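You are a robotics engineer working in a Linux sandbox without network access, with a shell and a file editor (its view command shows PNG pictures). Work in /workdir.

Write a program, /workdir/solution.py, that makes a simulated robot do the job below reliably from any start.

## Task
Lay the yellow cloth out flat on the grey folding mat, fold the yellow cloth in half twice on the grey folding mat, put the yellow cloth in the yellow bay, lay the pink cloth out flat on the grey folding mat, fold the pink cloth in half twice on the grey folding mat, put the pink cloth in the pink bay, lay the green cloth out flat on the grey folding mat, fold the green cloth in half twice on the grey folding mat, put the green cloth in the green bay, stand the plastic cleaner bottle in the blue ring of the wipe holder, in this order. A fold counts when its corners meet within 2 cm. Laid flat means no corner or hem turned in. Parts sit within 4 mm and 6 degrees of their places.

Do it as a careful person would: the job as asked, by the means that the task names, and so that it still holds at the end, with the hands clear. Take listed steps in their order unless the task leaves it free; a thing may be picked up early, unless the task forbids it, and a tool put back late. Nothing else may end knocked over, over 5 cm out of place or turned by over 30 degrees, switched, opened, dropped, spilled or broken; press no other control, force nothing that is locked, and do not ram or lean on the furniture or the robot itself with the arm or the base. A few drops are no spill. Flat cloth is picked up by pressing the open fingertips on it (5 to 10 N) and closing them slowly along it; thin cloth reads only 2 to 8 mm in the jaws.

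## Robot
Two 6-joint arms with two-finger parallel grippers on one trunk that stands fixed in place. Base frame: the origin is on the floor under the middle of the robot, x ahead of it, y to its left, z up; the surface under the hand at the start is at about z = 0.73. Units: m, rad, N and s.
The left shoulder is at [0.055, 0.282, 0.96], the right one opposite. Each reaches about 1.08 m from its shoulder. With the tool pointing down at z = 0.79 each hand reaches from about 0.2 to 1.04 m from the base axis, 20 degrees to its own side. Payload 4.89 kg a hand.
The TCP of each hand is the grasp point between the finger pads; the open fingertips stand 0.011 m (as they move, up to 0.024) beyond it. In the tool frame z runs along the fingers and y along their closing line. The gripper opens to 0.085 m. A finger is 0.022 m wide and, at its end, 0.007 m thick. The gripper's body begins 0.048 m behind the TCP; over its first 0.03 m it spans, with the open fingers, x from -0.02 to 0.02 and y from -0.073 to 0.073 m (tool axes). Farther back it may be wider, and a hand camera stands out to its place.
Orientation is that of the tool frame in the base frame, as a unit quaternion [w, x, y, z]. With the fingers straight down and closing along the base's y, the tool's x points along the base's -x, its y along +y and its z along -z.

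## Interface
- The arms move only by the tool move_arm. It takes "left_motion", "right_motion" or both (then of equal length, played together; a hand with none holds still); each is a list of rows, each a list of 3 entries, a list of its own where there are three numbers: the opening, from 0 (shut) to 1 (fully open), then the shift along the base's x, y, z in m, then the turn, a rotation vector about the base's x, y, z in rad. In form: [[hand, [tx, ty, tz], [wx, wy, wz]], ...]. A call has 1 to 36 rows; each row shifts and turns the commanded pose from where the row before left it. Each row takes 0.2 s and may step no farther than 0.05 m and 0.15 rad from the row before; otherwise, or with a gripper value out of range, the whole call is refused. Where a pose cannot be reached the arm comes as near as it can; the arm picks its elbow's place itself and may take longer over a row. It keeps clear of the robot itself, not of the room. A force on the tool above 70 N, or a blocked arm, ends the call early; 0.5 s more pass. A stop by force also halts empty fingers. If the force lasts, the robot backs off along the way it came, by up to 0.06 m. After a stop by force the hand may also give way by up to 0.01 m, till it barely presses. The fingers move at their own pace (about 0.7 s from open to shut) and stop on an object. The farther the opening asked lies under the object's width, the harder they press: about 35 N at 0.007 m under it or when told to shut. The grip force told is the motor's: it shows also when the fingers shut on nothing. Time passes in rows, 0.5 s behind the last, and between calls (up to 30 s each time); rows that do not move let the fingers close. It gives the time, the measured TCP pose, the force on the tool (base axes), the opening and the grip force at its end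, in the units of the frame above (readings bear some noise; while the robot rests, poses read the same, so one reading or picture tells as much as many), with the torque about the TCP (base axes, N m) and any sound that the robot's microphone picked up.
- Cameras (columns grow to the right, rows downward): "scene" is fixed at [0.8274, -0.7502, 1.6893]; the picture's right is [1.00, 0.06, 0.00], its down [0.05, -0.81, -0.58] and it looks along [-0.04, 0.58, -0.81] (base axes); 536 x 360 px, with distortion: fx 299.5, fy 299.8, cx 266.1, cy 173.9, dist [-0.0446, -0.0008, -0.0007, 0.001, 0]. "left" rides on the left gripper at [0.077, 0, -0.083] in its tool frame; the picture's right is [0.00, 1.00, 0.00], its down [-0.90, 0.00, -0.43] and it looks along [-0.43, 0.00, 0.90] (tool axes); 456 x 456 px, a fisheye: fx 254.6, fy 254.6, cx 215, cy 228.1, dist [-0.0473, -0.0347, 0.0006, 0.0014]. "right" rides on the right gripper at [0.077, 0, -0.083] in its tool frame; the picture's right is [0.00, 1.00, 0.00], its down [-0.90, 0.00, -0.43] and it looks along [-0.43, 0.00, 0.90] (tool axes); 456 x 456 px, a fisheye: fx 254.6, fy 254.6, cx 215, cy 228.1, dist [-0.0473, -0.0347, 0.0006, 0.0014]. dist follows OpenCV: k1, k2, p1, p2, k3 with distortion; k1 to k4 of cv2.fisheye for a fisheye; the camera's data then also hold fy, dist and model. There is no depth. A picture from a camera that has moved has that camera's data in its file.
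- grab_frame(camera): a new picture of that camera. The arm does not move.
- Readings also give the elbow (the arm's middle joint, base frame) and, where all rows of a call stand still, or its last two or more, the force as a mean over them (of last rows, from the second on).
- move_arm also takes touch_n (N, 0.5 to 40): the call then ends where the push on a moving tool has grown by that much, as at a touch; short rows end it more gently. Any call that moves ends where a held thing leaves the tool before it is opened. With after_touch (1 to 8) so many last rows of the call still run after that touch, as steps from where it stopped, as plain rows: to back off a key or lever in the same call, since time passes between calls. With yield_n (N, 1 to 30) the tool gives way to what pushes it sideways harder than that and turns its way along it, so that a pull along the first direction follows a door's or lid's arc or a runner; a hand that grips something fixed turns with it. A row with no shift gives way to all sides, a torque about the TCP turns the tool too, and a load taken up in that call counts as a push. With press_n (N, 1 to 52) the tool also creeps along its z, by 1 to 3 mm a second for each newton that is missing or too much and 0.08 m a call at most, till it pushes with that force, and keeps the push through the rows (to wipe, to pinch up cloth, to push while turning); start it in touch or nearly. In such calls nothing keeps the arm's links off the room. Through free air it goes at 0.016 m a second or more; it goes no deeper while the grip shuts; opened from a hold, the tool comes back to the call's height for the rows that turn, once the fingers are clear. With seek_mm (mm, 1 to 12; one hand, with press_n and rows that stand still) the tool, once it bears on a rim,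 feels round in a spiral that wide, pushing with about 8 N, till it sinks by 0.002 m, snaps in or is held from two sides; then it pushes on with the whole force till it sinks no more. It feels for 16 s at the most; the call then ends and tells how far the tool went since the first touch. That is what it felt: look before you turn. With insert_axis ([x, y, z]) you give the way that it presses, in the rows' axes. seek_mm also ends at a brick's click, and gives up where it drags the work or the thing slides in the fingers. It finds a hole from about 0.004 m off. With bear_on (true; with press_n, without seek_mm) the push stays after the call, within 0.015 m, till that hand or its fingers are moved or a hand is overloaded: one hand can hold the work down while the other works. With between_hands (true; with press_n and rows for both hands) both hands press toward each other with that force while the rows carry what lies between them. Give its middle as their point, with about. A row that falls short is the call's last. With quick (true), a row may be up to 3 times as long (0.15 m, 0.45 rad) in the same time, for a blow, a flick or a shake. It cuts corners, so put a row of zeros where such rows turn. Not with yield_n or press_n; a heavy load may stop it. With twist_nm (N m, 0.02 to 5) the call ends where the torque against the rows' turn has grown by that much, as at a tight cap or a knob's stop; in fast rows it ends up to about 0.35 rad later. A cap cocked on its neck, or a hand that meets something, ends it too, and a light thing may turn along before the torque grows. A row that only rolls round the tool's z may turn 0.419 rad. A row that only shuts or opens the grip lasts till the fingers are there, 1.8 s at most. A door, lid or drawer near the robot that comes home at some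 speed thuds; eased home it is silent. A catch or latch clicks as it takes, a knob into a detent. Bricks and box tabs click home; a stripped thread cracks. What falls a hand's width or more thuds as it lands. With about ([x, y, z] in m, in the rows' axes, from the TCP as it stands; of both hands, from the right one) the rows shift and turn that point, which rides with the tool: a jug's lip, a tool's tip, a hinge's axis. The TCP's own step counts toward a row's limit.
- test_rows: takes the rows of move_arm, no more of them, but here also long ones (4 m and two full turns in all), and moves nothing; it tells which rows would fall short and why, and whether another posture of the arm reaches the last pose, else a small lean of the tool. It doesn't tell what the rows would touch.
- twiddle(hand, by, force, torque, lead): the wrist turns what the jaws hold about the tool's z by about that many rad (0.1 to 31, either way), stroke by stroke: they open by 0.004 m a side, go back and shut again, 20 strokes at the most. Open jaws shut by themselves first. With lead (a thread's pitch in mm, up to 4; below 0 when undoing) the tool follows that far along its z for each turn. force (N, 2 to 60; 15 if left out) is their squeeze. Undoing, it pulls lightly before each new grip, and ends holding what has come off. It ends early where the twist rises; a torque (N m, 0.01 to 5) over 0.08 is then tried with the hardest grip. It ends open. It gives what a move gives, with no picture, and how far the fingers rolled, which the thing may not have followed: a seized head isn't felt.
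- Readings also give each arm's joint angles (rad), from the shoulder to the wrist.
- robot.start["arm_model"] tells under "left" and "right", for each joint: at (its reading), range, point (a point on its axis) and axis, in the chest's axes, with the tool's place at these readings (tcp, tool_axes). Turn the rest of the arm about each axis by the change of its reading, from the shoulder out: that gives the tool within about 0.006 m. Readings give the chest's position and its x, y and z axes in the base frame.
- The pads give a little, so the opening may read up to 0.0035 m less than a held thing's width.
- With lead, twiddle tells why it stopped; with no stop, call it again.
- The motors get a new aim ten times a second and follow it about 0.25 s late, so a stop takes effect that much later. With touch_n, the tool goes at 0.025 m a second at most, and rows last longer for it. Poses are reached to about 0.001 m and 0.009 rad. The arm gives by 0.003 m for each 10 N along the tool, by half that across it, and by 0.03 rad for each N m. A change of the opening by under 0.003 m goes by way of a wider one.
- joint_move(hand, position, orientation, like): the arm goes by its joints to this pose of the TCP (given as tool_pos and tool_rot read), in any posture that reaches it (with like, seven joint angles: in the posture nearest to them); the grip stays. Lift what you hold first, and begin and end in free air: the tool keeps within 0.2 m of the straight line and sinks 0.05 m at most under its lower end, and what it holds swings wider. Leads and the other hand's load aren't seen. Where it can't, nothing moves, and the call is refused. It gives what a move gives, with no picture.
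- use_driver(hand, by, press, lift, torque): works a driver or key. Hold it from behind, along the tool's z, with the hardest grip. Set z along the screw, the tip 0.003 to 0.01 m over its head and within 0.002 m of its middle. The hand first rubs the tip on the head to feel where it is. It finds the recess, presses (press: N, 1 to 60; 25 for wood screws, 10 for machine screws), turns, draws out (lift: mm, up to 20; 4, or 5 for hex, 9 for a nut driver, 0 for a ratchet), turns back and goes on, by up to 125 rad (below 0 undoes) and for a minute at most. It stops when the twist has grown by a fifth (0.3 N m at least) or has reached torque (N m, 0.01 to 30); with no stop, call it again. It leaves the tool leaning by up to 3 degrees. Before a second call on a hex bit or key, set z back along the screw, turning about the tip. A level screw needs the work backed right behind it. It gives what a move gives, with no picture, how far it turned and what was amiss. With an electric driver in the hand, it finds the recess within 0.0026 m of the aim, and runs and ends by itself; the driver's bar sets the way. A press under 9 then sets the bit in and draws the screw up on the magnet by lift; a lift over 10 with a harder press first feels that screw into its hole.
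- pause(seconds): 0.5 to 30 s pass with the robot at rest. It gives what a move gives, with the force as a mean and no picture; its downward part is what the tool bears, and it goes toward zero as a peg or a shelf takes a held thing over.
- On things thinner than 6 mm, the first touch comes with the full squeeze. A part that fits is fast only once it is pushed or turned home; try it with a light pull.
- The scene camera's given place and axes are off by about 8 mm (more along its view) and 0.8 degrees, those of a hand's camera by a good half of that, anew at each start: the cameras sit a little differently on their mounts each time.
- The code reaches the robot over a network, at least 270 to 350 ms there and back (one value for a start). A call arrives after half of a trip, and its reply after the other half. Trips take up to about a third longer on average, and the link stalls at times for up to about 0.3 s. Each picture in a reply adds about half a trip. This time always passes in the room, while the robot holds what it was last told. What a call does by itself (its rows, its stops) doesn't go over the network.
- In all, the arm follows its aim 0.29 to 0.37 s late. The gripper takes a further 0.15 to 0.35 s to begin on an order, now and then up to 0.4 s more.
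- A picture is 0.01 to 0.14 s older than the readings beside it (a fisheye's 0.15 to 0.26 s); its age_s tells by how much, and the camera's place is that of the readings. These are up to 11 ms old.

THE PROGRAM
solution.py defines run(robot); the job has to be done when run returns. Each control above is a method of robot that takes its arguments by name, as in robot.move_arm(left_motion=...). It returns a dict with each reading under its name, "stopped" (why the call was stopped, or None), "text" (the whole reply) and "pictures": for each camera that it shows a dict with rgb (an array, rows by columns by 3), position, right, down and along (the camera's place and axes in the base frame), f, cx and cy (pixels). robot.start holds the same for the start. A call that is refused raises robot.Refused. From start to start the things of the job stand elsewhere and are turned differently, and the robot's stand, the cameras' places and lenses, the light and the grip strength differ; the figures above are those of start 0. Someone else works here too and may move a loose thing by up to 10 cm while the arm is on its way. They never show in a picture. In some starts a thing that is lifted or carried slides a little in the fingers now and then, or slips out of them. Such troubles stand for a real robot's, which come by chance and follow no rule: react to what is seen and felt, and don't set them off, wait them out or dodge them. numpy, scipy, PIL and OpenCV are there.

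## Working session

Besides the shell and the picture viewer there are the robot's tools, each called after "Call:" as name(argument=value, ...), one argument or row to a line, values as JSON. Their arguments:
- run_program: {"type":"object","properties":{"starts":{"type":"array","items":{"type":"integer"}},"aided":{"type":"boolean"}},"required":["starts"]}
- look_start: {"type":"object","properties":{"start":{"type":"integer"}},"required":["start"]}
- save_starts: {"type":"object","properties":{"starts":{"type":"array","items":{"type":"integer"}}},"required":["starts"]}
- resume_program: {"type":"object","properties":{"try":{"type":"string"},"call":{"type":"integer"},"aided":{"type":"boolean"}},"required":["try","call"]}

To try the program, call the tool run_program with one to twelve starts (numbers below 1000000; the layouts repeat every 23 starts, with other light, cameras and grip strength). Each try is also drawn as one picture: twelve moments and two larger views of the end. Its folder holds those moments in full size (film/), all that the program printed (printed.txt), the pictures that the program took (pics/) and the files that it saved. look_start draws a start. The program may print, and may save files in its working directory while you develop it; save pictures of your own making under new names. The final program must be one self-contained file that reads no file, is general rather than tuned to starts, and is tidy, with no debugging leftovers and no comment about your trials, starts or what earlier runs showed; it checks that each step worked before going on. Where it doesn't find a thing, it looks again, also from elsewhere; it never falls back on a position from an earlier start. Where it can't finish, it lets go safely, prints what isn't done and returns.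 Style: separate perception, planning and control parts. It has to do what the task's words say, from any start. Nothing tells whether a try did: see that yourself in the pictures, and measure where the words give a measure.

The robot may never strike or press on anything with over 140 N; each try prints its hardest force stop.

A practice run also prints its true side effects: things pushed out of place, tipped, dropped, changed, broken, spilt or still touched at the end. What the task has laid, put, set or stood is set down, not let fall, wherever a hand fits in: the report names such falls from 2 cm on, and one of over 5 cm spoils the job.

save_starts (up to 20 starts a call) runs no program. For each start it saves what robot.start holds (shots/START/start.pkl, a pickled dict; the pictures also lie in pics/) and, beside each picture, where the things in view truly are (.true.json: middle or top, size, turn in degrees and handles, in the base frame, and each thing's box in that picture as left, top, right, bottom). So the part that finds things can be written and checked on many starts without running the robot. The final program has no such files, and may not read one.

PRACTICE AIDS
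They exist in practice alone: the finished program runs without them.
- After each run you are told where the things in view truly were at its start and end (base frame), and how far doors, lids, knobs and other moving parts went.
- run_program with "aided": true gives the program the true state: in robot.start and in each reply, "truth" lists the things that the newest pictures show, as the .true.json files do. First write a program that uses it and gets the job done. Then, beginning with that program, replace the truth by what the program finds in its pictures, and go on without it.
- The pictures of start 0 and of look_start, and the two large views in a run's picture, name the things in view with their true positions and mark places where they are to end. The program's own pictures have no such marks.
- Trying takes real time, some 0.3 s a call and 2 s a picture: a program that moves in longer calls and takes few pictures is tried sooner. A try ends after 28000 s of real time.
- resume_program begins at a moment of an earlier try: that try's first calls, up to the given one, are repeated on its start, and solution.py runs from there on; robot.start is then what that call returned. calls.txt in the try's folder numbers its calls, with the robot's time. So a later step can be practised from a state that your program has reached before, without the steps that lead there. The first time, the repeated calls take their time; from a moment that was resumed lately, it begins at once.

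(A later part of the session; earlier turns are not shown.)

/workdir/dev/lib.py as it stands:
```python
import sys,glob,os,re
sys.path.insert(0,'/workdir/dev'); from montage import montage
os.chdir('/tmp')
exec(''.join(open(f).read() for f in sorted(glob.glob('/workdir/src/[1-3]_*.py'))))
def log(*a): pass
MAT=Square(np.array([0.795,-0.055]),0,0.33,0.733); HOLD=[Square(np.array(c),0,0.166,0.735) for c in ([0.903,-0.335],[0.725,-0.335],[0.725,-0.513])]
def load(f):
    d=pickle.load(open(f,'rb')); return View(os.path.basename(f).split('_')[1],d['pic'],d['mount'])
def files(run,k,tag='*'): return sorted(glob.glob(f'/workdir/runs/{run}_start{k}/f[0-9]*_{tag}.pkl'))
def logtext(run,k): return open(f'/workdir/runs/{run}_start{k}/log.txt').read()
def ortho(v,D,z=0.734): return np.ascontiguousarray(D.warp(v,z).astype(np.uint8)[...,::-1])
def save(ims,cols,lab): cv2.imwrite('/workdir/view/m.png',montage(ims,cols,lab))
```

```bash
cd /workdir; wc -l src/*; cat src/4_control.py
```

```text
   98 src/1_common.py
  614 src/2_perception.py
  704 src/3_planning.py
  446 src/4_control.py
 1862 total


# ======================================================================================
# Control
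# ======================================================================================

TROUBLE = ("its limit", "left the tool", "blocked")     # words in the robot's reasons for a stop
GOES, BOTTLE_GOES = 85, 6       # at each cloth and at the bottle, before giving up


class Setback(Exception):
    """A step did not work out."""


class Arms:
    """Plays stages on the robot and keeps track of the commanded poses."""

    def __init__(self, robot):
        self.robot = robot
        self.reading = robot.start
        self.mounts = {camera: np.zeros(6) for camera in (*HANDS, "scene")}
        self.poses = {hand: Pose.measured(self.reading[hand + "_tool_pos"], self.reading[hand + "_tool_rot"], OPEN, 0.0)
                      for hand in HANDS}
        self.n = 0; self.t0 = time.time(); self.tag = ''  #DBG

    def gap(self, hand):
        return self.reading[hand + "_finger_gap"]

    def measured(self, hand):
        pose = self.poses[hand]
        return Pose.measured(self.reading[hand + "_tool_pos"], self.reading[hand + "_tool_rot"], pose.gap, pose.yaw)

    def move(self, *stages, hands=HANDS, settle=False, stride=0.045, **options):
        """Returns whether a touch or search that was asked for ended the move; any other early end is a setback."""
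        track = [self.poses, *steps(self.poses, [*stages, *[{}] * (2 * settle)], stride)]
        for first in range(0, len(track) - 1, 36):
            part = track[first:first + 37]
            rows = {hand + "_motion": [self.row(a[hand], b[hand]) for a, b in zip(part, part[1:])] for hand in hands}
            try:
                self.reading = self.robot.move_arm(**rows, **options)
            except self.robot.Refused as refusal:
                raise Setback(f"a move was refused: {refusal}") from refusal
            self.poses = dict(part[-1])
            stopped = self.reading["stopped"]
            r = self.reading  #DBG
            log('t', r['time_s'], 'real', int(time.time() - self.t0), 'rows', len(part) - 1, options, [l[:150] for l in r['text'].split('\n') if not l.startswith(('left_', 'right_', 'chest', 'time_s', 'left joints', 'right joints', 'truth'))])  #DBG
            for h in hands: log('    ', h, r[h + '_tool_pos'], 'err', np.round(1000 * (np.array(r[h + '_tool_pos']) - self.poses[h].pos), 1), 'yaw %.2f lean %.2f' % (self.poses[h].yaw, norm(self.poses[h].lean)), 'F', r[h + '_ft_force'], 'gap', r[h + '_finger_gap'], r[h + '_finger_force'])  #DBG
            astray = any(norm(self.measured(hand).pos - self.poses[hand].pos) > 0.02 for hand in hands)
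            at_rest = settle and first + 37 >= len(track)
            if stopped or astray or at_rest or "press_n" in options:
                for hand in hands:
                    give = 0.0003 * max(self.reading[hand + "_ft_force"][2], 0) * ("press_n" in options)
                    self.poses[hand] = self.measured(hand).moved(-give * UP)
            if stopped and options.keys() & {"touch_n", "seek_mm"} and not any(word in stopped for word in TROUBLE):
                return True
            if stopped or (astray and "press_n" not in options):
                raise Setback(stopped or "a hand fell short of its goal")
        return False

    @staticmethod
    def row(a, b):
        turn = cv2.Rodrigues(b.axes @ a.axes.T)[0].ravel()
        return [float(min(b.gap / OPEN, 1)), (b.pos - a.pos).tolist(), turn.tolist()]

    def look(self, camera):
        picture = self.robot.grab_frame(camera=camera)["pictures"][camera]
        self.n += 1; log('look', self.n, camera, self.tag)  #DBG
        pickle.dump({'pic': picture, 'mount': self.mounts[camera]}, open('f%03d_%s_%s.pkl' % (self.n, camera, self.tag), 'wb'))  #DBG
        return View(camera, picture, self.mounts[camera])


class Job:
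    """The steps of the job, each checked before the next."""

    def __init__(self, robot):
        self.arms = Arms(robot)
        self.plan = Planner()
        self.ring = None

    # ------------------------------------------------------------ moving and looking

    def go(self, goal, first=()):
        """Takes the stages in first, then a free way to the goal, and comes to rest."""
        poses = self.arms.poses
        for stage in first:
            poses = {**poses, **stage}
        route = self.plan.route(poses, goal)
        if route is None:
            if first:
                self.arms.move(*first)
            raise Setback("there is no free way for the hands")
        self.arms.move(*first, *route, settle=True)

    def views_from(self, goal, cameras=HANDS):
        if any(norm(pose.pos - self.arms.poses[hand].pos) + abs(pose.yaw - self.arms.poses[hand].yaw) > 0.03
               for hand, pose in goal.items()):
            self.go(goal)
        return [self.arms.look(camera) for camera in cameras]

    def views_of(self, xy, hand=None):
        hand, goals = self.plan.viewpoints(xy, hand)
        goals.sort(key=lambda goal: norm(goal[hand].pos - self.arms.poses[hand].pos))
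        return [self.views_from(goal, [hand])[0] for goal in goals]

    def search(self, finder, views, what):
        """What finder makes of the views at hand, else of views from further places over the table."""
        found = finder(views)
        for ahead, left in ((0.75, 0.15), (0.92, 0.15), (0.75, 0.33), (0.92, 0.42), (0.7, 0.55)):
            if found is None:
                goal = {hand: self.plan.lookout(hand, [ahead, min(left * SIDE[hand], 0.36)], height=0.28) for hand in HANDS}
                found = finder(self.views_from(goal, (*HANDS, "scene")))
        if found is None:
            raise Setback(f"the {what} is not to be seen")
        return found

    def survey(self):
        """Finds the mat, the bays and the ring, and calibrates the hand cameras on the mat's edges."""
        def first(finder):
            return lambda views: next((found for found in map(finder, views) if found is not None), None)

        self.arms.tag = 'cal'  #DBG
        plan, scene = self.plan, self.arms.look("scene")
        plan.mat = self.search(first(find_mat), [scene], "mat")
        views = [view for goal in plan.calibration_poses() for view in self.views_from(goal)]
        plan.mat, mounts = calibrate(views, first(find_mat)(views) or plan.mat)
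        self.arms.mounts.update(mounts)
        plan.brink = find_brink(views, plan.mat)
        log('mat', plan.mat, mounts, plan.brink)  #DBG
        for colour in CLOTHS:
            plan.bays[colour] = self.search(first(lambda view: find_bay(view, colour)), views + [scene], colour + " bay")
        self.arms.tag = 'bays'  #DBG
        holder = np.mean([bay.centre for bay in plan.bays.values()], axis=0)
        close = self.views_of(holder + [0.05, 0])
        for colour, bay in plan.bays.items():
            nearest_first = sorted(close, key=lambda view: norm(view.place[:2] - bay.centre))
            plan.bays[colour] = first(lambda view: find_bay(view, colour))(nearest_first) or bay
        self.ring = self.search(lambda seen: find_ring(seen, holder), close, "blue ring")
        plan.cap = find_cap(views + close + [scene])
        log('bays', plan.bays, 'cap', plan.cap, self.ring)  #DBG

    def see(self, colour):
        """The cloth of this colour as it lies now."""
        plan = self.plan
        views = self.views_from(plan.watch())
        cap = find_cap(views)
        plan.cap = plan.cap if cap is None else cap
        spot = self.search(lambda seen: spot_cloth(seen, colour, plan.bays[colour]), views, colour + " cloth")
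        if plan.mat.outside(spot) > 0.0:
            views = self.views_of(spot)
        cloth = find_cloth(views, colour, Grid(spot, 0.25, 0.001), plan.mat.z, plan.bays)
        if cloth is None:
            raise Setback(f"the {colour} cloth is not where it was spotted")
        q = cloth.quad  #DBG
        log('SEE', self.arms.tag, 'area %.4f' % cloth.area, 'centre', q.centre, 'sides', q.sides, 'gaps', q.gaps, 'stray', q.stray, 'skew', q.skew, 'yaw', wrap(bearing(q.normals[0]), np.pi / 2))  #DBG
        return cloth

    # ------------------------------------------------------------ handling cloth

    def nest(self, hand, targets, shift):
        """Readies two loose layers for one pinch, which by itself takes only the top one; returns the pose for it.

        The fingertips slide the top layer back, raise a ridge in the one under it and slide the top one over that.
        """
        arms, pose, lifted, narrow = self.arms, targets[hand], 0.016 * UP, 0.022
        start = pose.moved(at(0.0055 * unit(shift), 0))
        arms.move({hand: start}, {}, {}, {}, {hand: start.moved(at(shift, 0))}, {}, hands=list(targets), stride=0.004, press_n=PRESS_FORCE)
        arms.move({hand: arms.poses[hand].moved(lifted / 2)}, {hand: pose.moved(lifted / 2)}, {hand: pose}, hands=[hand], settle=True)
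        self.peek(hand)  #DBG
        arms.move({hand: pose}, {}, {}, {hand: pose.moved(gap=0.012)}, hands=[hand], press_n=PRESS_FORCE)
        behind = start.moved(at(shift, 0), narrow)
        arms.move({hand: arms.poses[hand].moved(lifted / 4)}, {hand: pose.moved(lifted, narrow)}, {},
                  {hand: behind.moved(lifted)}, {hand: behind}, hands=[hand], settle=True)
        self.peek(hand)  #DBG
        arms.move({}, {}, {}, {hand: start.moved(gap=narrow)}, {}, hands=[hand], stride=0.004, press_n=6)
        self.peek(hand)  #DBG
        return replace(start, pos=at(start.pos, arms.poses[hand].pos[2]), gap=narrow)

    def peek(self, hand):  #DBG
        if OPT.get('peek'): tag = self.arms.tag; self.arms.tag = 'p' + tag; self.arms.look(hand); self.arms.tag = tag  #DBG

    def closeup(self, xy):  #DBG
        tag = self.arms.tag; self.arms.tag = 'c' + tag  #DBG
        self.views_from({'right': self.plan.lookout('right', xy + [0.06, 0], height=0.09), 'left': self.plan.park('left')}, ['right']); self.arms.tag = tag  #DBG

    def shut(self, targets, grips):
        """Presses the open fingertips on the cloth, shuts them, and eases off so that they grip in full."""
        arms, hands = self.arms, list(targets)
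        closing = [{hand: pose.moved(gap=0.0) for hand, pose in targets.items()}]
        if any(grips[hand].drift is not None for hand in hands):
            closing = [{hand: pose.moved(at(share * grips[hand].drift, 0), (1 - share) * pose.gap)
                        for hand, pose in targets.items()} for share in np.linspace(0, 1, 9)[1:]] + [{}, {}]
        arms.move(targets, {}, {}, *closing, hands=hands, press_n=PRESS_FORCE)
        arms.move({hand: arms.measured(hand).moved(0.0005 * UP) for hand in hands}, {}, hands=hands)
        weak = [hand for hand in hands if arms.reading[hand + "_finger_force"] < 15
                and arms.gap(hand) > (0.0013 if grips[hand].firm else 0.005)]
        if weak:
            eased = {hand: arms.poses[hand].moved(0.0012 * UP) for hand in weak}
            arms.move(eased, {hand: pose.moved(gap=arms.gap(hand) + 0.004) for hand, pose in eased.items()}, eased, {}, hands=weak)

    def tip_pleats(self, grips):
        """A pleat with a flat top props the fingers apart; taken again a little aside, it tips over."""
        arms = self.arms
        for aside in (0.004, -0.008):
            propped = {hand: arms.poses[hand] for hand, grip in grips.items() if grip.firm and arms.gap(hand) > 0.008}
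            if propped:
                log('PROPPED', {h: arms.gap(h) for h in propped})  #DBG
                opened = {hand: pose.moved(0.002 * UP, 0.024) for hand, pose in propped.items()}
                arms.move(opened, {}, hands=list(propped))
                self.shut({hand: pose.moved(aside * pose.axes[:, 1]) for hand, pose in opened.items()},
                          {hand: replace(grips[hand], drift=None) for hand in propped})

    def pinch(self, handling):
        """Pinches the cloth at each grip; a miss is tried again further in."""
        arms, grips = self.arms, handling.grips
        arms.move(*handling.approach, settle=True)
        targets = handling.approach[-1]
        for _ in range(2):
            nested = {hand: self.nest(hand, targets, grips[hand].peel) for hand in targets if grips[hand].peel is not None}
            self.shut({**targets, **nested}, grips)
            self.tip_pleats(grips)
            targets = {hand: pose.moved(at(grips[hand].inward, 0), pose.gap + 0.004)
                       for hand, pose in targets.items() if arms.gap(hand) < grips[hand].least}
            log('PINCH', {h: arms.gap(h) for h in grips})  #DBG
            if not targets:
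                return
            opened = {hand: arms.poses[hand].moved(0.002 * UP, 0.02) for hand in targets}
            arms.move(opened, {}, {hand: pose.moved(0.012 * UP) for hand, pose in opened.items()},
                      {hand: pose.moved(0.012 * UP) for hand, pose in targets.items()}, {}, targets, hands=list(targets))
        raise Setback("the fingers did not get hold of the cloth")

    def handle(self, handling, colour):
        """Pinches the cloth up, lays it down, lets go and returns where the fingers left it."""
        plan, arms, hands = self.plan, self.arms, list(handling.grips)
        self.pinch(handling)
        stride = 0.035 if any(grip.firm for grip in handling.grips.values()) else 0.045
        arms.move(*handling.lift, hands=hands, stride=stride)
        lay = handling.lay
        if handling.stretch > 0:
            top = dict(arms.poses)
            apart = unit(top["left"].tip - top["right"].tip) * handling.stretch / 2
            arms.move({hand: top[hand].moved(SIDE[hand] * apart) for hand in HANDS}, touch_n=2.0)
            lay = plan.stretched(lay, top, arms.poses)
        if OPT.get('peek'): tag = arms.tag; arms.tag = 'p' + tag; [arms.look(h) for h in hands]; arms.tag = tag  #DBG
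        if any(arms.gap(hand) < 0.001 for hand in hands):
            raise Setback("the cloth slipped out")
        arms.move(*lay, hands=hands, stride=stride)
        held = [pose.tip[:2] for pose in lay[-1].values()]
        if plan.inland(held[0]) < 0:
            cover = cover_behind(arms.look("scene"), colour, plan.mat.point(-plan.brink))
            log('COVER', cover)  #DBG
            if cover < 0.5:
                raise Setback("the cloth might slide off the table")
        self.release(hands, handling.parting)
        return held

    def slide(self, slide):
        """Presses the fingertips on the cloth, slides them and lifts them off again."""
        arms = self.arms
        arms.move(*slide.approach, settle=True)
        arms.move({}, {}, {}, {}, slide.goal, {}, stride=0.012 if len(slide.goal) == 2 else 0.007, press_n=slide.force)
        self.go(self.plan.watch(), [{hand: pose.moved(rise * UP) for hand, pose in arms.poses.items()} for rise in (0.008, 0.03)])

    def release(self, hands, parting=()):
        """Lets go, pressing on the cloth through the steps of a parting, and brings the hands back over the mat."""
        arms, stages = self.arms, []
        held = {hand: arms.poses[hand] for hand in hands}
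        if parting:
            opening = [{hand: held[hand].moved(at(shift, 0) + (tip_length(0) - tip_length(gap)) * held[hand].axis, gap)
                        for hand, shift, gap in step} for step in parting]
            arms.move({}, {}, *opening, hands=hands, stride=0.008, press_n=PARTING_FORCE)
        else:
            stages = [{hand: pose.moved(0.002 * UP, arms.gap(hand) + 0.014) for hand, pose in held.items()}, {}, {}, {}]
        poses = {**arms.poses, **(stages[0] if stages else {})}
        back = {hand: poses[hand].moved(-0.03 * poses[hand].axis) for hand in hands}
        up = {hand: reaching(hand, pose.tip + 0.06 * UP, pose.yaw, pose.gap, pose.lean) for hand, pose in back.items()}
        self.go(self.plan.watch(), [*stages, back, up])

    def recover(self):
        """After a setback: clears the hands; what they hold aloft or over the table's edge is laid on the mat."""
        plan, arms = self.plan, self.arms
        inland = {hand: plan.inland(pose.tip[:2]) for hand, pose in arms.poses.items()}
        holding = [hand for hand, pose in arms.poses.items() if pose.gap == 0 and arms.gap(hand) > 0.001
                   and (pose.tip[2] > TABLE_Z + 0.04 or inland[hand] < 0.02)]
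        free = {hand: arms.poses[hand].moved(gap=0.03) for hand in HANDS if hand not in holding}
        raised = {}
        for hand, pose in {**arms.poses, **free}.items():
            xy = pose.tip[:2] + (hand in holding) * max(0.12 - inland[hand], 0) * heading(plan.mat.yaw)
            raised[hand] = reaching(hand, at(xy, max(pose.tip[2], TABLE_Z + 0.15)), pose.yaw, pose.gap, pose.lean)
        arms.move(free, {}, {}, raised)
        if holding:
            hand = max(holding, key=arms.gap)
            other, (end, way) = OTHER[hand], list(plan.lanes())[4 + (hand == "right")]
            lane = [{hand: reaching(hand, at(end - back * way, plan.mat.z + height), arms.poses[hand].yaw, 0.0)}
                    for back, height in lay_track(0.3, 0.02)]
            self.go({other: plan.park(other), **lane[0]}, [{other: arms.poses[other].moved(gap=0.03)}, {}, {}])
            arms.move(*lane[1:], hands=[hand])
            self.release([hand])

    def folds_of(self, cloth, progress):
        """How often the cloth is neatly folded on the mat, given how it was before the last go; else None."""
        if self.plan.mat.outside(cloth.quad.corners).max() > 0.003:
            return None
        if is_flat(cloth):
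            return 0
        if progress.folds == 0 and is_halved(cloth):
            return 1
        if progress.folds == 1 and is_quartered(cloth, progress.crease, progress.loose):
            return 2
        return None

    def put_away(self, colour):
        """Lays a cloth flat, folds it twice and stows it; after a step that fails it lays it flat anew."""
        plan, arms, bay = self.plan, self.arms, self.plan.bays[colour]
        progress, upset = Progress(), False
        for _ in range(GOES):
            self.count = getattr(self, 'count', -1) + 1; arms.tag = '%s%d' % (colour[0], self.count); OPT.get('vary', lambda: 0)()  #DBG
            go = None
            try:
                if upset:
                    self.recover()
                    upset = False
                cloth = self.see(colour)
                if progress.folds == 1: self.closeup(cloth.quad.centre)  #DBG
                progress.folds = self.folds_of(cloth, progress)
                log('FOLDS', progress.folds); OPT['peek'] = progress.folds in (1, ); OPT['folds'] = progress.folds; OPT.get('cap', lambda f: 0)(progress.folds)  #DBG
                go = plan.next_go(arms.poses, cloth, progress, bay)
                if go is None:
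                    raise Setback("no grip on the cloth can be reached")
                if isinstance(go, Slide):
                    self.slide(go)
                    progress = go.after
                else:
                    progress = progress.after(go, self.handle(go, colour))
                if progress.folds == 2: arms.tag = 'bay' + arms.tag; self.closeup(bay.centre); arms.tag = 'o' + arms.tag; log('LOOSE', arms.tag, progress.loose); self.views_from(plan.corner_lookout(bay, progress.loose), ['right']); arms.tag = arms.tag[1:]  #DBG
                if progress.folds == 2 and is_stowed(self.views_of(bay.centre), colour, bay):
                    return
            except Setback as setback:  #DBG
                log('SETBACK', setback)  #DBG
#FINAL            except Setback:
                tried = [grip.xy for grip in go.grips.values()] if go else []
                progress, upset = Progress(held=progress.held, missed=progress.missed + tried), True
        raise Setback(f"the {colour} cloth would not lie as it should")

    # ------------------------------------------------------------ the bottle

    def see_cap(self, views=()):
        """The middle of the bottle's cap, from close by."""
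        plan = self.plan
        if plan.cap is not None:
            views = self.views_of(plan.cap[:2] - [0.15, 0], "right")
        rough = self.search(find_cap, views, "bottle")
        if plan.cap is None or norm(rough - plan.cap) > 0.06:
            plan.cap = rough
            close = find_cap(self.views_of(rough[:2] - [0.15, 0], "right"))
            rough = rough if close is None else close
        plan.cap = rough
        log('CAP', rough)  #DBG
        return rough

    def grasp_bottle(self, cap):
        """Takes the upright bottle by its body; returns where its foot is and the hand's lean."""
        plan, arms = self.plan, self.arms
        foot = at(cap, cap[2] - CAP_HEIGHT if cap[2] - CAP_HEIGHT > TABLE_Z + 0.012 else TABLE_Z)
        lean = plan.bottle_lean(foot)
        if lean is None:
            raise Setback("the bottle is out of reach")
        grasp = plan.bottle_pose(foot, OPEN, lean)
        if not shows_cap(self.views_from({"right": grasp.moved(-0.1 * grasp.axis)}, ["right"])[0], cap):
            raise Setback("the bottle is not where it was")
        arms.move({"right": grasp}, hands=["right"], stride=0.02, settle=True)
        arms.move({"right": grasp.moved(gap=0.0)}, hands=["right"], settle=True)
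        if abs(arms.gap("right") - BOTTLE_WIDTH) > 0.008:
            raise Setback("the fingers missed the bottle")
        return foot, lean

    def seat_bottle(self, foot, lean):
        """Carries the held bottle over the ring and feels it in; if it won't go in, back to where it stood."""
        plan, arms = self.plan, self.arms

        def foot_height():
            return arms.measured("right").pos[2] - BOTTLE_GRIP - HOLDER_FLOOR_Z

        track = [{"right": plan.bottle_pose(point, 0.0, lean)} for point in plan.bottle_track(foot, self.ring)]
        arms.move(*track, hands=["right"], stride=0.03, settle=True)
        arms.look('right')  #DBG
        self.lower_bottle()
        log('FOOT', foot_height())  #DBG
        if foot_height() > 0.015:
            arms.move({}, {}, hands=["right"], press_n=10, seek_mm=8, insert_axis=[0, 0, -1])
            log('FOOT', foot_height())  #DBG
        if foot_height() > 0.022:
            arms.move(*track[::-1], hands=["right"], stride=0.03, settle=True)
            raise Setback("the bottle does not go into the ring")
        self.free_bottle()
        plan.cap = at(self.ring.centre, HOLDER_FLOOR_Z + CAP_HEIGHT)

    def lower_bottle(self):
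        """Lowers the held bottle until it stands on something."""
        pose = self.arms.poses["right"]
        self.arms.move({"right": replace(pose, pos=at(pose.pos, TABLE_Z + BOTTLE_GRIP - 0.005))},
                       hands=["right"], stride=0.004, touch_n=4.0)

    def free_bottle(self):
        pose = self.arms.poses["right"].moved(gap=OPEN)
        self.arms.move({"right": pose}, {}, {"right": pose.moved(-0.12 * pose.axis)}, hands=["right"], stride=0.02)

    def stand_bottle(self):
        """Stands the bottle in its ring and looks whether it is there."""
        arms = self.arms
        arms.tag = 'bottle'  #DBG
        for _ in range(BOTTLE_GOES):
            try:
                cap = self.see_cap()
                if norm(cap[:2] - self.ring.centre) < 0.01 and abs(cap[2] - CAP_HEIGHT - HOLDER_FLOOR_Z) < 0.012:
                    return
                if cap[2] < TABLE_Z + 0.09: raise Setback('lying')  #DBG
                self.seat_bottle(*self.grasp_bottle(cap))
            except Setback as setback:  #DBG
                log('SETBACK', setback)  #DBG
#FINAL            except Setback:
                if arms.poses["right"].gap == 0 and arms.gap("right") > BOTTLE_WIDTH / 2:
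                    self.lower_bottle()
                self.free_bottle()
        raise Setback("the bottle would not stand in its ring")

    def let_go(self):
        """Leaves the hands empty and away from the work, as far as the robot still can."""
        with suppress(Setback):
            self.recover()
        with suppress(Setback):
            self.go({hand: self.plan.park(hand) for hand in HANDS})


def run(robot):
    job = Job(robot)
    todo = [f"the {colour} cloth is not folded and in its bay" for colour in CLOTHS] + ["the bottle is not in its ring"]
    try:
        job.survey()
        for colour in CLOTHS:
            job.put_away(colour)
            todo.pop(0)
        job.stand_bottle()
        print("All three cloths lie folded in their bays, and the bottle stands in its ring.")
    except Setback as setback:
        job.let_go()
        print(f"Stopped, as {setback}. Not done: {'; '.join(todo)}.")
```

```bash
cd /workdir; grep -h STOWED runs/016_start*/log.txt | cut -c1-200 | head -70; cat dev/cb.py; cat dev/x16.py
```

```text
STOWED 0.8002 0.0
STOWED 0.8434 0.0
STOWED 0.7754 0.0
STOWED 0.794 0.0
STOWED 0.7878 0.0
STOWED 0.7731 0.0
STOWED 0.9579 0.0
STOWED 0.8004 0.0
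STOWED 0.8093 0.0
STOWED 0.834 0.0
STOWED 0.8162 0.0
STOWED 0.7764 0.0
STOWED 0.7507 0.0
STOWED 0.7582 0.0
STOWED 0.7319 0.0
STOWED 0.811 0.0
STOWED 0.7439 0.0
STOWED 0.7993 0.0
STOWED 0.7672 0.0
STOWED 0.8248 0.0
STOWED 0.8535 0.0
STOWED 0.8063 0.0
STOWED 0.7815 0.0002
STOWED 0.8331 0.0
STOWED 0.8517 0.0
STOWED 0.8019 0.0
STOWED 0.8152 0.0
STOWED 0.7876 0.0
STOWED 0.8147 0.0022
STOWED 0.7872 0.0
STOWED 0.8085 0.0
STOWED 0.8197 0.0
STOWED 0.7325 0.0
STOWED 0.7495 0.0
STOWED 0.8223 0.0
STOWED 0.7951 0.0
STOWED 0.755 0.0
STOWED 0.8054 0.0
STOWED 0.8207 0.0
STOWED 0.8222 0.0
STOWED 0.7446 0.0
STOWED 0.8167 0.0
STOWED 0.7719 0.0
"""python3 dev/cb.py RUN S COLS: close-ups of the bays"""
exec(open('/workdir/dev/lib.py').read())
S=int(sys.argv[2]); ims=[];lab=[]
for f in sorted(glob.glob(f'/workdir/runs/{sys.argv[1]}_start*/f*_cbay*.pkl'))[:int(sys.argv[4])]:
    tag=f.split('cbay')[1][:-4]; ims.append(ortho(load(f),Grid(HOLD['ypg'.index(tag[0])].centre,0.1,0.2/S),0.739)); lab.append(f.split('start')[1][:2]+' '+tag)
save(ims,int(sys.argv[3]),lab)

_job = run
def run(robot):
    k = int(round(robot.start['pictures']['scene']['f'] * 100))
    rng = np.random.default_rng(k + 3); t0 = time.time()
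    def vary():
        OPT.update(hem='L', bite=float(rng.choice([0.034, 0.034, 0.046])))
        log('MODE', {k: v for k, v in OPT.items() if not callable(v)})
    def cap(folds):
        if time.time() - t0 > 6600 and folds is None: raise KeyboardInterrupt
    OPT.update(vary=vary, cap=cap)
    try: _job(robot)
    except KeyboardInterrupt: print('time cap')
```

```bash
cd /workdir; cat src/1_common.py src/3_planning.py | head -480
```

```text
"""Flattens three cloths, folds each twice, puts each in its bay and stands the bottle in its ring.

Three parts follow the shared helpers: perception (pictures to things on the table), planning
(things to grips and paths) and control (paths to robot calls, with a check after each step).
"""
from contextlib import suppress
from dataclasses import dataclass, field, replace
from itertools import combinations, product

import cv2
import numpy as np
from scipy.optimize import least_squares
from scipy.spatial.transform import Rotation
import time, pickle  #DBG
LOGF = []  #DBG
def log(*a):  #DBG
    if not LOGF: LOGF.append(open('log.txt', 'w'))  #DBG
    print(*[np.round(x, 4).tolist() if isinstance(x, np.ndarray) else round(float(x), 4) if isinstance(x, (float, np.floating)) else x for x in a], file=LOGF[0], flush=True)  #DBG
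OPT = {}  #DBG

HANDS = ("left", "right")
SIDE = {"left": 1.0, "right": -1.0}
OTHER = {"left": "right", "right": "left"}
CLOTHS = ("yellow", "pink", "green")
UP = np.array([0.0, 0.0, 1.0])

TABLE_Z = 0.73
TABLE_MIDDLE, TABLE_HALF = np.array([0.9, -0.07]), np.array([0.33, 0.6])     # the part that is searched
MAT_Z = TABLE_Z + 0.003
HOLDER_FLOOR_Z = TABLE_Z + 0.005
HOLDER_WALL = 0.013         # its thickness
BAY_FRAME = 0.015
BOTTLE_WIDTH = 0.05
CAP_HEIGHT = 0.122          # of the cap's middle over the bottle's foot
CLOTH_SIDE = 0.256
CLOTH_THICKNESS = 0.0012


def norm(v):
    return np.linalg.norm(v, axis=-1)


def unit(v):
    v = np.asarray(v, float)
    return v / np.maximum(norm(v), 1e-12)[..., None]


def heading(angle):
    return np.array([np.cos(angle), np.sin(angle)])


def bearing(v):
    return np.arctan2(v[..., 1], v[..., 0])


def wrap(angle, period=2 * np.pi):
    return (angle + period / 2) % period - period / 2


def perp(v):
    return np.array([-v[1], v[0]])


def turned(v, angle):
    return np.cos(angle) * v + np.sin(angle) * perp(v)


def cross(a, b):
    return a[..., 0] * b[..., 1] - a[..., 1] * b[..., 0]


def at(xy, z):
    return np.array([xy[0], xy[1], z])


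def bell(x, width):
    return np.exp(-(x / width) ** 2)


@dataclass
class Square:
    """A square lying level at height z."""
    centre: np.ndarray
    yaw: float
    side: float
    z: float

    def point(self, ahead, left=0.0):
        return self.centre + ahead * heading(self.yaw) + left * perp(heading(self.yaw))

    def normals(self):
        return np.array([heading(self.yaw + k * np.pi / 2) for k in range(4)])

    def outside(self, xy):
        """How far points lie outside the square; below zero inside it."""
        return ((np.asarray(xy) - self.centre) @ self.normals().T).max(-1) - self.side / 2




# ======================================================================================
# Planning
# ======================================================================================

OPEN = 0.085
PRESS_FORCE = 9.0           # of the fingertips on the cloth, to pinch or to slide it
PARTING_FORCE = 5.0         # to draw a pleat flat
STROKE_FORCE = 3.5          # to smooth it
PINCH_GAP = 0.038           # fingers that start closer together often slide over the cloth
SHOULDER = {hand: np.array([0.06, 0.42 * SIDE[hand], 0.96]) for hand in HANDS}
UPPER_ARM, FOREARM, WRIST_OFFSET, WRIST_LINK, TOOL_LENGTH = 0.425, 0.392, 0.134, 0.1, 0.242
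YAW_RANGE = 2.6             # how far a hand may be turned from its arm's heading
SHELF = np.array([0.775, 0.5])      # the arms stay out of the room beyond this x and y
BOTTLE_GRIP = 0.078         # how far over its foot the bottle is held
LEVEL = np.zeros(2)

# Balls that cover a hand with its camera: x, y, z in the tool frame, and the radius.
HAND_BALLS = np.array([[0, 0.018, 0, 0.02], [0, -0.018, 0, 0.02], [0, 0.048, -0.055, 0.025],
                       [0, -0.048, -0.055, 0.025], [0, 0, -0.1, 0.048], [0, 0, -0.16, 0.048],
                       [0.072, 0, -0.1, 0.038], [-0.04, 0, -0.125, 0.038], [0, 0, -0.26, 0.062]])


def tip_length(gap):
    """How far the fingertips stand beyond the TCP."""
    return 0.024 - 0.013 * (gap / OPEN) ** 2.5


def lean_matrix(lean):
    return cv2.Rodrigues(np.array([lean[1], -lean[0], 0.0]))[0]


@dataclass
class Pose:
    """A hand pointing down, turned by yaw, its fingers then swung toward lean by |lean| rad.

    The fingers close across heading(yaw); the camera sits behind them, seen along that heading.
    """
    pos: np.ndarray
    yaw: float
    gap: float
    lean: np.ndarray

    @classmethod
    def measured(cls, position, quaternion, gap, near_yaw):
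        axes = Rotation.from_quat(np.roll(quaternion, -1)).as_matrix()
        lean = unit(axes[:2, 2]) * np.arccos(np.clip(-axes[2, 2], -1, 1))
        yaw = bearing(-lean_matrix(lean).T @ axes[:, 0])
        return cls(np.array(position, float), near_yaw + wrap(yaw - near_yaw), gap, lean)

    @property
    def axes(self):
        c, s = heading(self.yaw)
        return lean_matrix(self.lean) @ np.array([[-c, -s, 0], [-s, c, 0], [0, 0, -1]])

    @property
    def axis(self):
        return -lean_matrix(self.lean)[:, 2]

    @property
    def tip(self):
        return self.pos + tip_length(self.gap) * self.axis

    def moved(self, shift=0.0, gap=None):
        return replace(self, pos=self.pos + shift, gap=self.gap if gap is None else gap)

    def toward(self, goal, share):
        return Pose(self.pos + share * (goal.pos - self.pos), self.yaw + share * (goal.yaw - self.yaw),
                    goal.gap, self.lean + share * (goal.lean - self.lean))


def finger_dip(pose):
    """How far the lowest corner of a leaning hand's fingertips lies under their middle."""
    return 0.011 * abs(pose.axes[2, 0]) + (pose.gap / 2 + 0.007) * abs(pose.axes[2, 1])


def arm_heading(hand, point):
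    out = point[:2] - SHOULDER[hand][:2]
    return bearing(out) + SIDE[hand] * np.arcsin(WRIST_OFFSET / max(norm(out), 0.14))


def wrist_points(hand, pose):
    """The three wrist joints, from the hand back to the forearm."""
    axis = pose.axis
    flange = pose.pos - TOOL_LENGTH * axis
    x, y = perp(heading(arm_heading(hand, flange)))
    middle = flange - WRIST_LINK * unit([-axis[2] * y, axis[2] * x, axis[0] * y - axis[1] * x])
    return flange, middle, middle + SIDE[hand] * WRIST_OFFSET * np.array([x, y, 0])


def spare_reach(hand, pose):
    return UPPER_ARM + FOREARM - norm(wrist_points(hand, pose)[2] - SHOULDER[hand])


def arm_balls(hand, pose):
    """Balls that cover a hand, its wrist and its forearm."""
    flange, middle, wrist = wrist_points(hand, pose)
    span, back = norm(SHOULDER[hand] - wrist), unit(SHOULDER[hand] - wrist)
    cosine = min((FOREARM ** 2 + span ** 2 - UPPER_ARM ** 2) / (2 * FOREARM * span), 1)
    forearm = cosine * back + np.sqrt(1 - cosine ** 2) * unit(UP - back[2] * back)
    links = [flange, middle, (middle + wrist) / 2, wrist] + [wrist + s * forearm for s in (0.08, 0.16, 0.24)]
    return (np.vstack([pose.pos + HAND_BALLS[:, :3] @ pose.axes.T, links]),
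            np.r_[HAND_BALLS[:, 3], np.full(len(links), 0.062)])


def reaching(hand, tip, yaw, gap, lean=LEVEL, way=None, spare=0.012):
    """The pose with the fingertips at tip, leaned further (toward way) as far as the reach needs."""
    way = heading(arm_heading(hand, tip)) if way is None else way
    for extra in np.arange(0, 1.0, 0.03):
        pose = Pose(tip, yaw, gap, lean + extra * way)
        pose = pose.moved(-tip_length(gap) * pose.axis)
        if spare_reach(hand, pose) >= spare:
            break
    return pose


def awkwardness(poses):
    """How far the hands are turned from where their cameras point away from each other."""
    return sum(abs(pose.yaw + 0.6 * SIDE[hand]) for hand, pose in poses.items())


def steps(poses, stages, stride=0.045):
    """Both hands' poses, row by row, through the stages; a stage maps hands to their next poses."""
    for stage in stages:
        goal = {**poses, **stage}
        count = int(np.ceil(max(max(norm(goal[h].pos - poses[h].pos) / stride, 1,
                                    (abs(goal[h].yaw - poses[h].yaw) + norm(goal[h].lean - poses[h].lean)) / 0.145)
                                for h in HANDS)))
        for i in range(1, count + 1):
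            yield {hand: poses[hand].toward(goal[hand], i / count) for hand in HANDS}
        poses = goal


def lay_track(hang, brush, last=0.003):
    """The fingertips' distance from their end and their height while they lay hanging cloth down.

    The track starts flat enough for the surface to brush the hem backward.
    """
    return [(hang + brush, hang + 0.02), (hang + brush - 0.07, hang - 0.03), (0.025, last + 0.017), (0.0, last)]


@dataclass
class Grip:
    """A pinch. Its directions are those at pick-up; they turn with the hand."""
    xy: np.ndarray          # where the fingertips come down, midway between them
    ridge: np.ndarray       # along the pleat that they raise
    facing: np.ndarray      # what has to point forward when the cloth is laid
    inward: np.ndarray      # the step to a second try
    gap: float = PINCH_GAP
    parting: list = ()              # the shifts and openings that draw the pleat flat on letting go
    lean: np.ndarray = field(default_factory=LEVEL.copy)
    drift: np.ndarray = None        # the hand's shift while the fingers shut
    peel: np.ndarray = None         # to take two loose layers, the top one is slid this far and back
    least: float = 0.0013           # the opening reads at least this much when all the layers are held
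    firm: bool = False              # whether no layer may creep in the fingers


@dataclass
class Handling:
    """One go at a cloth. Approach, lift and lay are lists of stages."""
    grips: dict
    approach: list
    lift: list
    lay: list
    parting: list           # step by step, each hand with its shift and opening as it lets go
    way: np.ndarray         # in which the cloth is laid
    stretch: float = 0.0    # how far two hands may part to pull the cloth taut before they lay it


@dataclass
class Slide:
    """Both hands press on the cloth and one or both slide along the table, which leaves no pleat."""
    grips: dict
    approach: list
    goal: dict
    force: float
    after: "Progress"


@dataclass
class Progress:
    """What is known of a cloth beyond what the pictures show."""
    folds: int = None               # as last seen; None while it is neither flat nor neatly folded
    crease: np.ndarray = None       # the side on which the last fold has left its crease
    loose: np.ndarray = None        # the diagonal toward the four corners, once it is folded twice
    held: list = field(default_factory=list)        # the points by which it was last laid
    missed: list = field(default_factory=list)      # where pinches have failed since
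    stroked: list = field(default_factory=list)     # where it has been smoothed since
    towed: bool = False

    def laid(self, way):
        """The same for the twice folded cloth with its crease turned toward way."""
        return replace(self, crease=way, loose=turned(self.loose, bearing(way) - bearing(self.crease)))

    def after(self, handling, held):
        """What is known once a handling has left the cloth with these points."""
        if self.folds == 2:
            return self.laid(handling.way)
        hem = [xy for xy, grip in zip(held, handling.grips.values()) if grip.peel is not None]
        loose = unit(hem[0] - np.mean(held, axis=0)) - handling.way if hem else None
        return Progress(self.folds, handling.way, loose, held)


class Planner:
    """Finds poses and paths that the arms can reach without meeting each other, the bottle or the shelf."""

    def __init__(self):
        self.mat = None
        self.brink = None
        self.bays = {}
        self.cap = None
        self.random = np.random.default_rng(0)

    # ------------------------------------------------------------ free motion

    def clear(self, poses):
        balls = {hand: arm_balls(hand, pose) for hand, pose in poses.items()}
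        for hand, (points, radii) in balls.items():
            pose = poses[hand]
            if spare_reach(hand, pose) < 0.002 or abs(pose.yaw - arm_heading(hand, pose.pos)) > YAW_RANGE:
                return False
            if (norm(np.maximum(SHELF - points[:, :2], 0)) < radii + 0.005).any():
                return False
            if self.cap is not None:
                over = np.maximum(points[:, 2] - self.cap[2], 0)
                if (np.hypot(norm(points[:, :2] - self.cap[:2]), over) < radii + 0.035).any():
                    return False
        if len(balls) < 2:
            return True
        (a, a_radii), (b, b_radii) = balls.values()
        return (norm(a[:, None] - b) - a_radii[:, None] - b_radii).min() > 0.012

    def passable(self, poses, stages):
        return all(self.clear(row) for row in list(steps(poses, stages))[:0:-2])

    def park(self, hand):
        return reaching(hand, np.array([0.6, 0.42 * SIDE[hand] - 0.04, TABLE_Z + 0.27]), 0.0, OPEN)

    def route(self, poses, goal):
        """Stages through free air to the goal, or None."""
        parked = {hand: self.park(hand) for hand in HANDS}
        for via in ([], *([{hand: pose}] for hand, pose in goal.items()), [parked]):
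            if self.passable(poses, via + [{**poses, **goal}]):
                return via + [{**poses, **goal}]
        return None

    def lookout(self, hand, xy, yaw=0.0, height=0.235):
        """A pose over a spot, drawn back toward the robot as far as it takes to be clear."""
        for back in np.arange(0, 0.3, 0.03):
            pose = reaching(hand, at(xy, TABLE_Z + height) - [back, 0, 0], yaw, OPEN)
            if self.clear({hand: pose}):
                break
        return pose

    def watch(self):
        """Both hands over the mat, where their cameras see all of it."""
        return {hand: self.lookout(hand, self.mat.centre + [0.01, 0.11 * SIDE[hand]]) for hand in HANDS}

    def calibration_poses(self):
        return [{hand: self.lookout(hand, self.mat.centre + [-0.06, apart * SIDE[hand]], yaw * SIDE[hand], height)
                 for hand in HANDS} for apart, yaw, height in ((0.16, 0.9, 0.26), (0.13, -0.9, 0.19))]

    def viewpoints(self, xy, hand=None):
        """A hand and two goals from which its camera sees a spot, with the other hand away."""
        hand = hand or ("left" if xy[1] > self.mat.centre[1] else "right")
        middle = np.clip(xy, [0.6, -0.6], [0.92, SHELF[1] - 0.2])
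        return hand, [{hand: self.lookout(hand, middle + [0, side * SIDE[hand]]), OTHER[hand]: self.park(OTHER[hand])}
                      for side in (0.07, -0.07)]

    # ------------------------------------------------------------ pinching and laying

    def inland(self, xy):
        """How far points lie from the table's front edge."""
        return (xy - self.mat.centre) @ heading(self.mat.yaw) + self.brink

    def off_holder(self, xy):
        """How far points lie outside the nearest bay; below zero in one."""
        return np.min([bay.outside(xy) for bay in self.bays.values()], axis=0)

    def floor(self, grip):
        """The height of the surface under a grip, or None where a finger would meet a wall or miss the table."""
        reach = grip.gap / 2 + 0.007
        points = np.array([grip.xy + a * 0.011 * grip.ridge + b * reach * perp(grip.ridge)
                           for a in (-1, 1) for b in np.linspace(-1, 1, 5)])
        outside = self.off_holder(points)
        if outside.min() > HOLDER_WALL + 0.004 and self.inland(points).min() > 0:
            return self.mat.z
        return HOLDER_FLOOR_Z if outside.max() < -0.003 else None

    def pinch_poses(self, hand, grip):
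        """The poses just over the cloth in which a hand can make this grip."""
        ahead, z = arm_heading(hand, grip.xy), self.floor(grip)
        for yaw in ahead + wrap(bearing(grip.ridge) + np.array([0, np.pi]) - ahead) if z else ():
            way = heading(ahead + wrap(yaw - ahead, np.pi))
            pose = reaching(hand, at(grip.xy, z + 0.003), yaw, grip.gap, grip.lean, way, spare=0.006)
            if norm(pose.lean - grip.lean) < 0.45 and self.clear({hand: pose}):
                yield pose.moved(finger_dip(pose) * UP)

    def choices(self, grips):
        """All the ways to pose the hands for these grips, the easiest first."""
        poses = product(*(self.pinch_poses(*item) for item in grips.items()))
        return sorted((dict(zip(grips, choice)) for choice in poses), key=awkwardness)

    def approach(self, poses, pinches):
        over = {hand: reaching(hand, pose.tip + 0.07 * UP, pose.yaw, pose.gap, pose.lean) for hand, pose in pinches.items()}
        stages = self.route(poses, {**{hand: self.park(hand) for hand in HANDS}, **over})
        return stages and stages + [{hand: pose.moved(0.01 * UP) for hand, pose in pinches.items()}, pinches]

    def carry(self, poses, grips, end, way, track, z=None, tilt=0.0, stretch=0.0):
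        """The go that lifts the cloth at these grips and lays it toward way along a track, or None.

        The point midway between the hands ends at end, and the hands then lean ahead by tilt.
        """
        z = self.mat.z if z is None else z
        middle = np.mean([grip.xy for grip in grips.values()], axis=0)
        over_holder = self.off_holder([middle, end]).min() < 0
        facing = sum(grip.facing for grip in grips.values())
        if len(grips) == 2:
            normal = perp(grips["left"].xy - middle)
            facing = normal * np.sign(normal @ facing)
        turn = wrap(bearing(way) - bearing(facing))
        spins = {hand: turn + wrap(bearing(way) - bearing(grip.facing) - turn) for hand, grip in grips.items()}

        def held(pinches, point, share=1.0, lean=LEVEL):
            stage = {}
            for hand, grip in grips.items():
                pose = reaching(hand, point + at(turned(grip.xy - middle, share * turn), 0),
                                pinches[hand].yaw + share * spins[hand], 0.0, turned(grip.lean, share * turn) + lean)
                stage[hand] = pose.moved(finger_dip(pose) * UP)
            return stage

        for pinches in self.choices(grips):
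            points = [at(end - back * way, z + height) for back, height in track]
            lay = [held(pinches, point, lean=-way * tilt * (1 - back / track[0][0])) for point, (back, _) in zip(points, track)]
            if not (self.clear(pinches) and all(self.clear(stage) for stage in lay)):
                continue
            raised = at(middle, points[0][2] if over_holder else min(z + 0.13, points[0][2]))
            shares = (0.0, 0.35, 0.7) if abs(turn) > 0.4 else (0.0,)
            lift = [held(pinches, raised + share * (points[0] - raised), share) for share in shares] + lay[:1]
            approach = self.approach(poses, pinches)
            if approach and self.passable(approach[-3], approach[-2:] + lift + lay[1:]):
                parting = zip(*([(hand, turned(shift, spins[hand]), gap) for shift, gap in grip.parting]
                                for hand, grip in grips.items()))
                return Handling(grips, approach, lift, lay[1:], list(parting), way, stretch)
        return None

    def slide(self, poses, grips, goals, turn, force, after):
        """The go that presses the fingertips on the cloth at these grips and slides them to the goals, or None."""
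        for presses in self.choices(grips):
            goal = {hand: reaching(hand, at(xy, presses[hand].tip[2]), presses[hand].yaw + turn, presses[hand].gap, spare=0.006)
                    for hand, xy in goals.items()}
            approach = self.clear(presses) and self.clear({**presses, **goal}) and self.approach(poses, presses)
            if approach:
                return Slide(grips, approach, goal, force, after)
        return None

    # ------------------------------------------------------------ laying flat

    def lanes(self):
        """The end and the direction of each line along which a cloth can be drawn out over the mat."""
        for slant, side in product((0.65, -0.65, 0.0), (1, -1)):
            way = side * heading(self.mat.yaw + np.pi / 2 + slant)
            middle = self.mat.point(-0.025, 0.005) if slant else self.mat.point(-0.05, 0.06)
            yield middle + 0.155 * way, way

    def trail(self, poses, grip, cloth):
        """One hand lifts the cloth and draws it out in a line, so that its corners show."""
        def cost(hand, end, way):
            crowded = min(cloth.room(end - back * way) for back in (0, 0.1, 0.2, 0.3, 0.36)) < 0.07
            far = max(norm(xy - SHOULDER[hand][:2]) for xy in (grip.xy, end, end - 0.37 * way))
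            return abs(wrap(bearing(way) - bearing(grip.facing))) / 2 + 5 * norm(end - 0.37 * way - grip.xy) + 5 * crowded + 8 * far

        for hand, (end, way) in sorted(product(HANDS, self.lanes()), key=lambda choice: cost(choice[0], *choice[1])):
            found = self.carry(poses, {hand: grip}, end, way, lay_track(0.32, 0.05))
            if found:
                return found
        return None

    def spread(self, poses, option):
        """Two hands lift the cloth, pull it taut and lay it over the mat.
```

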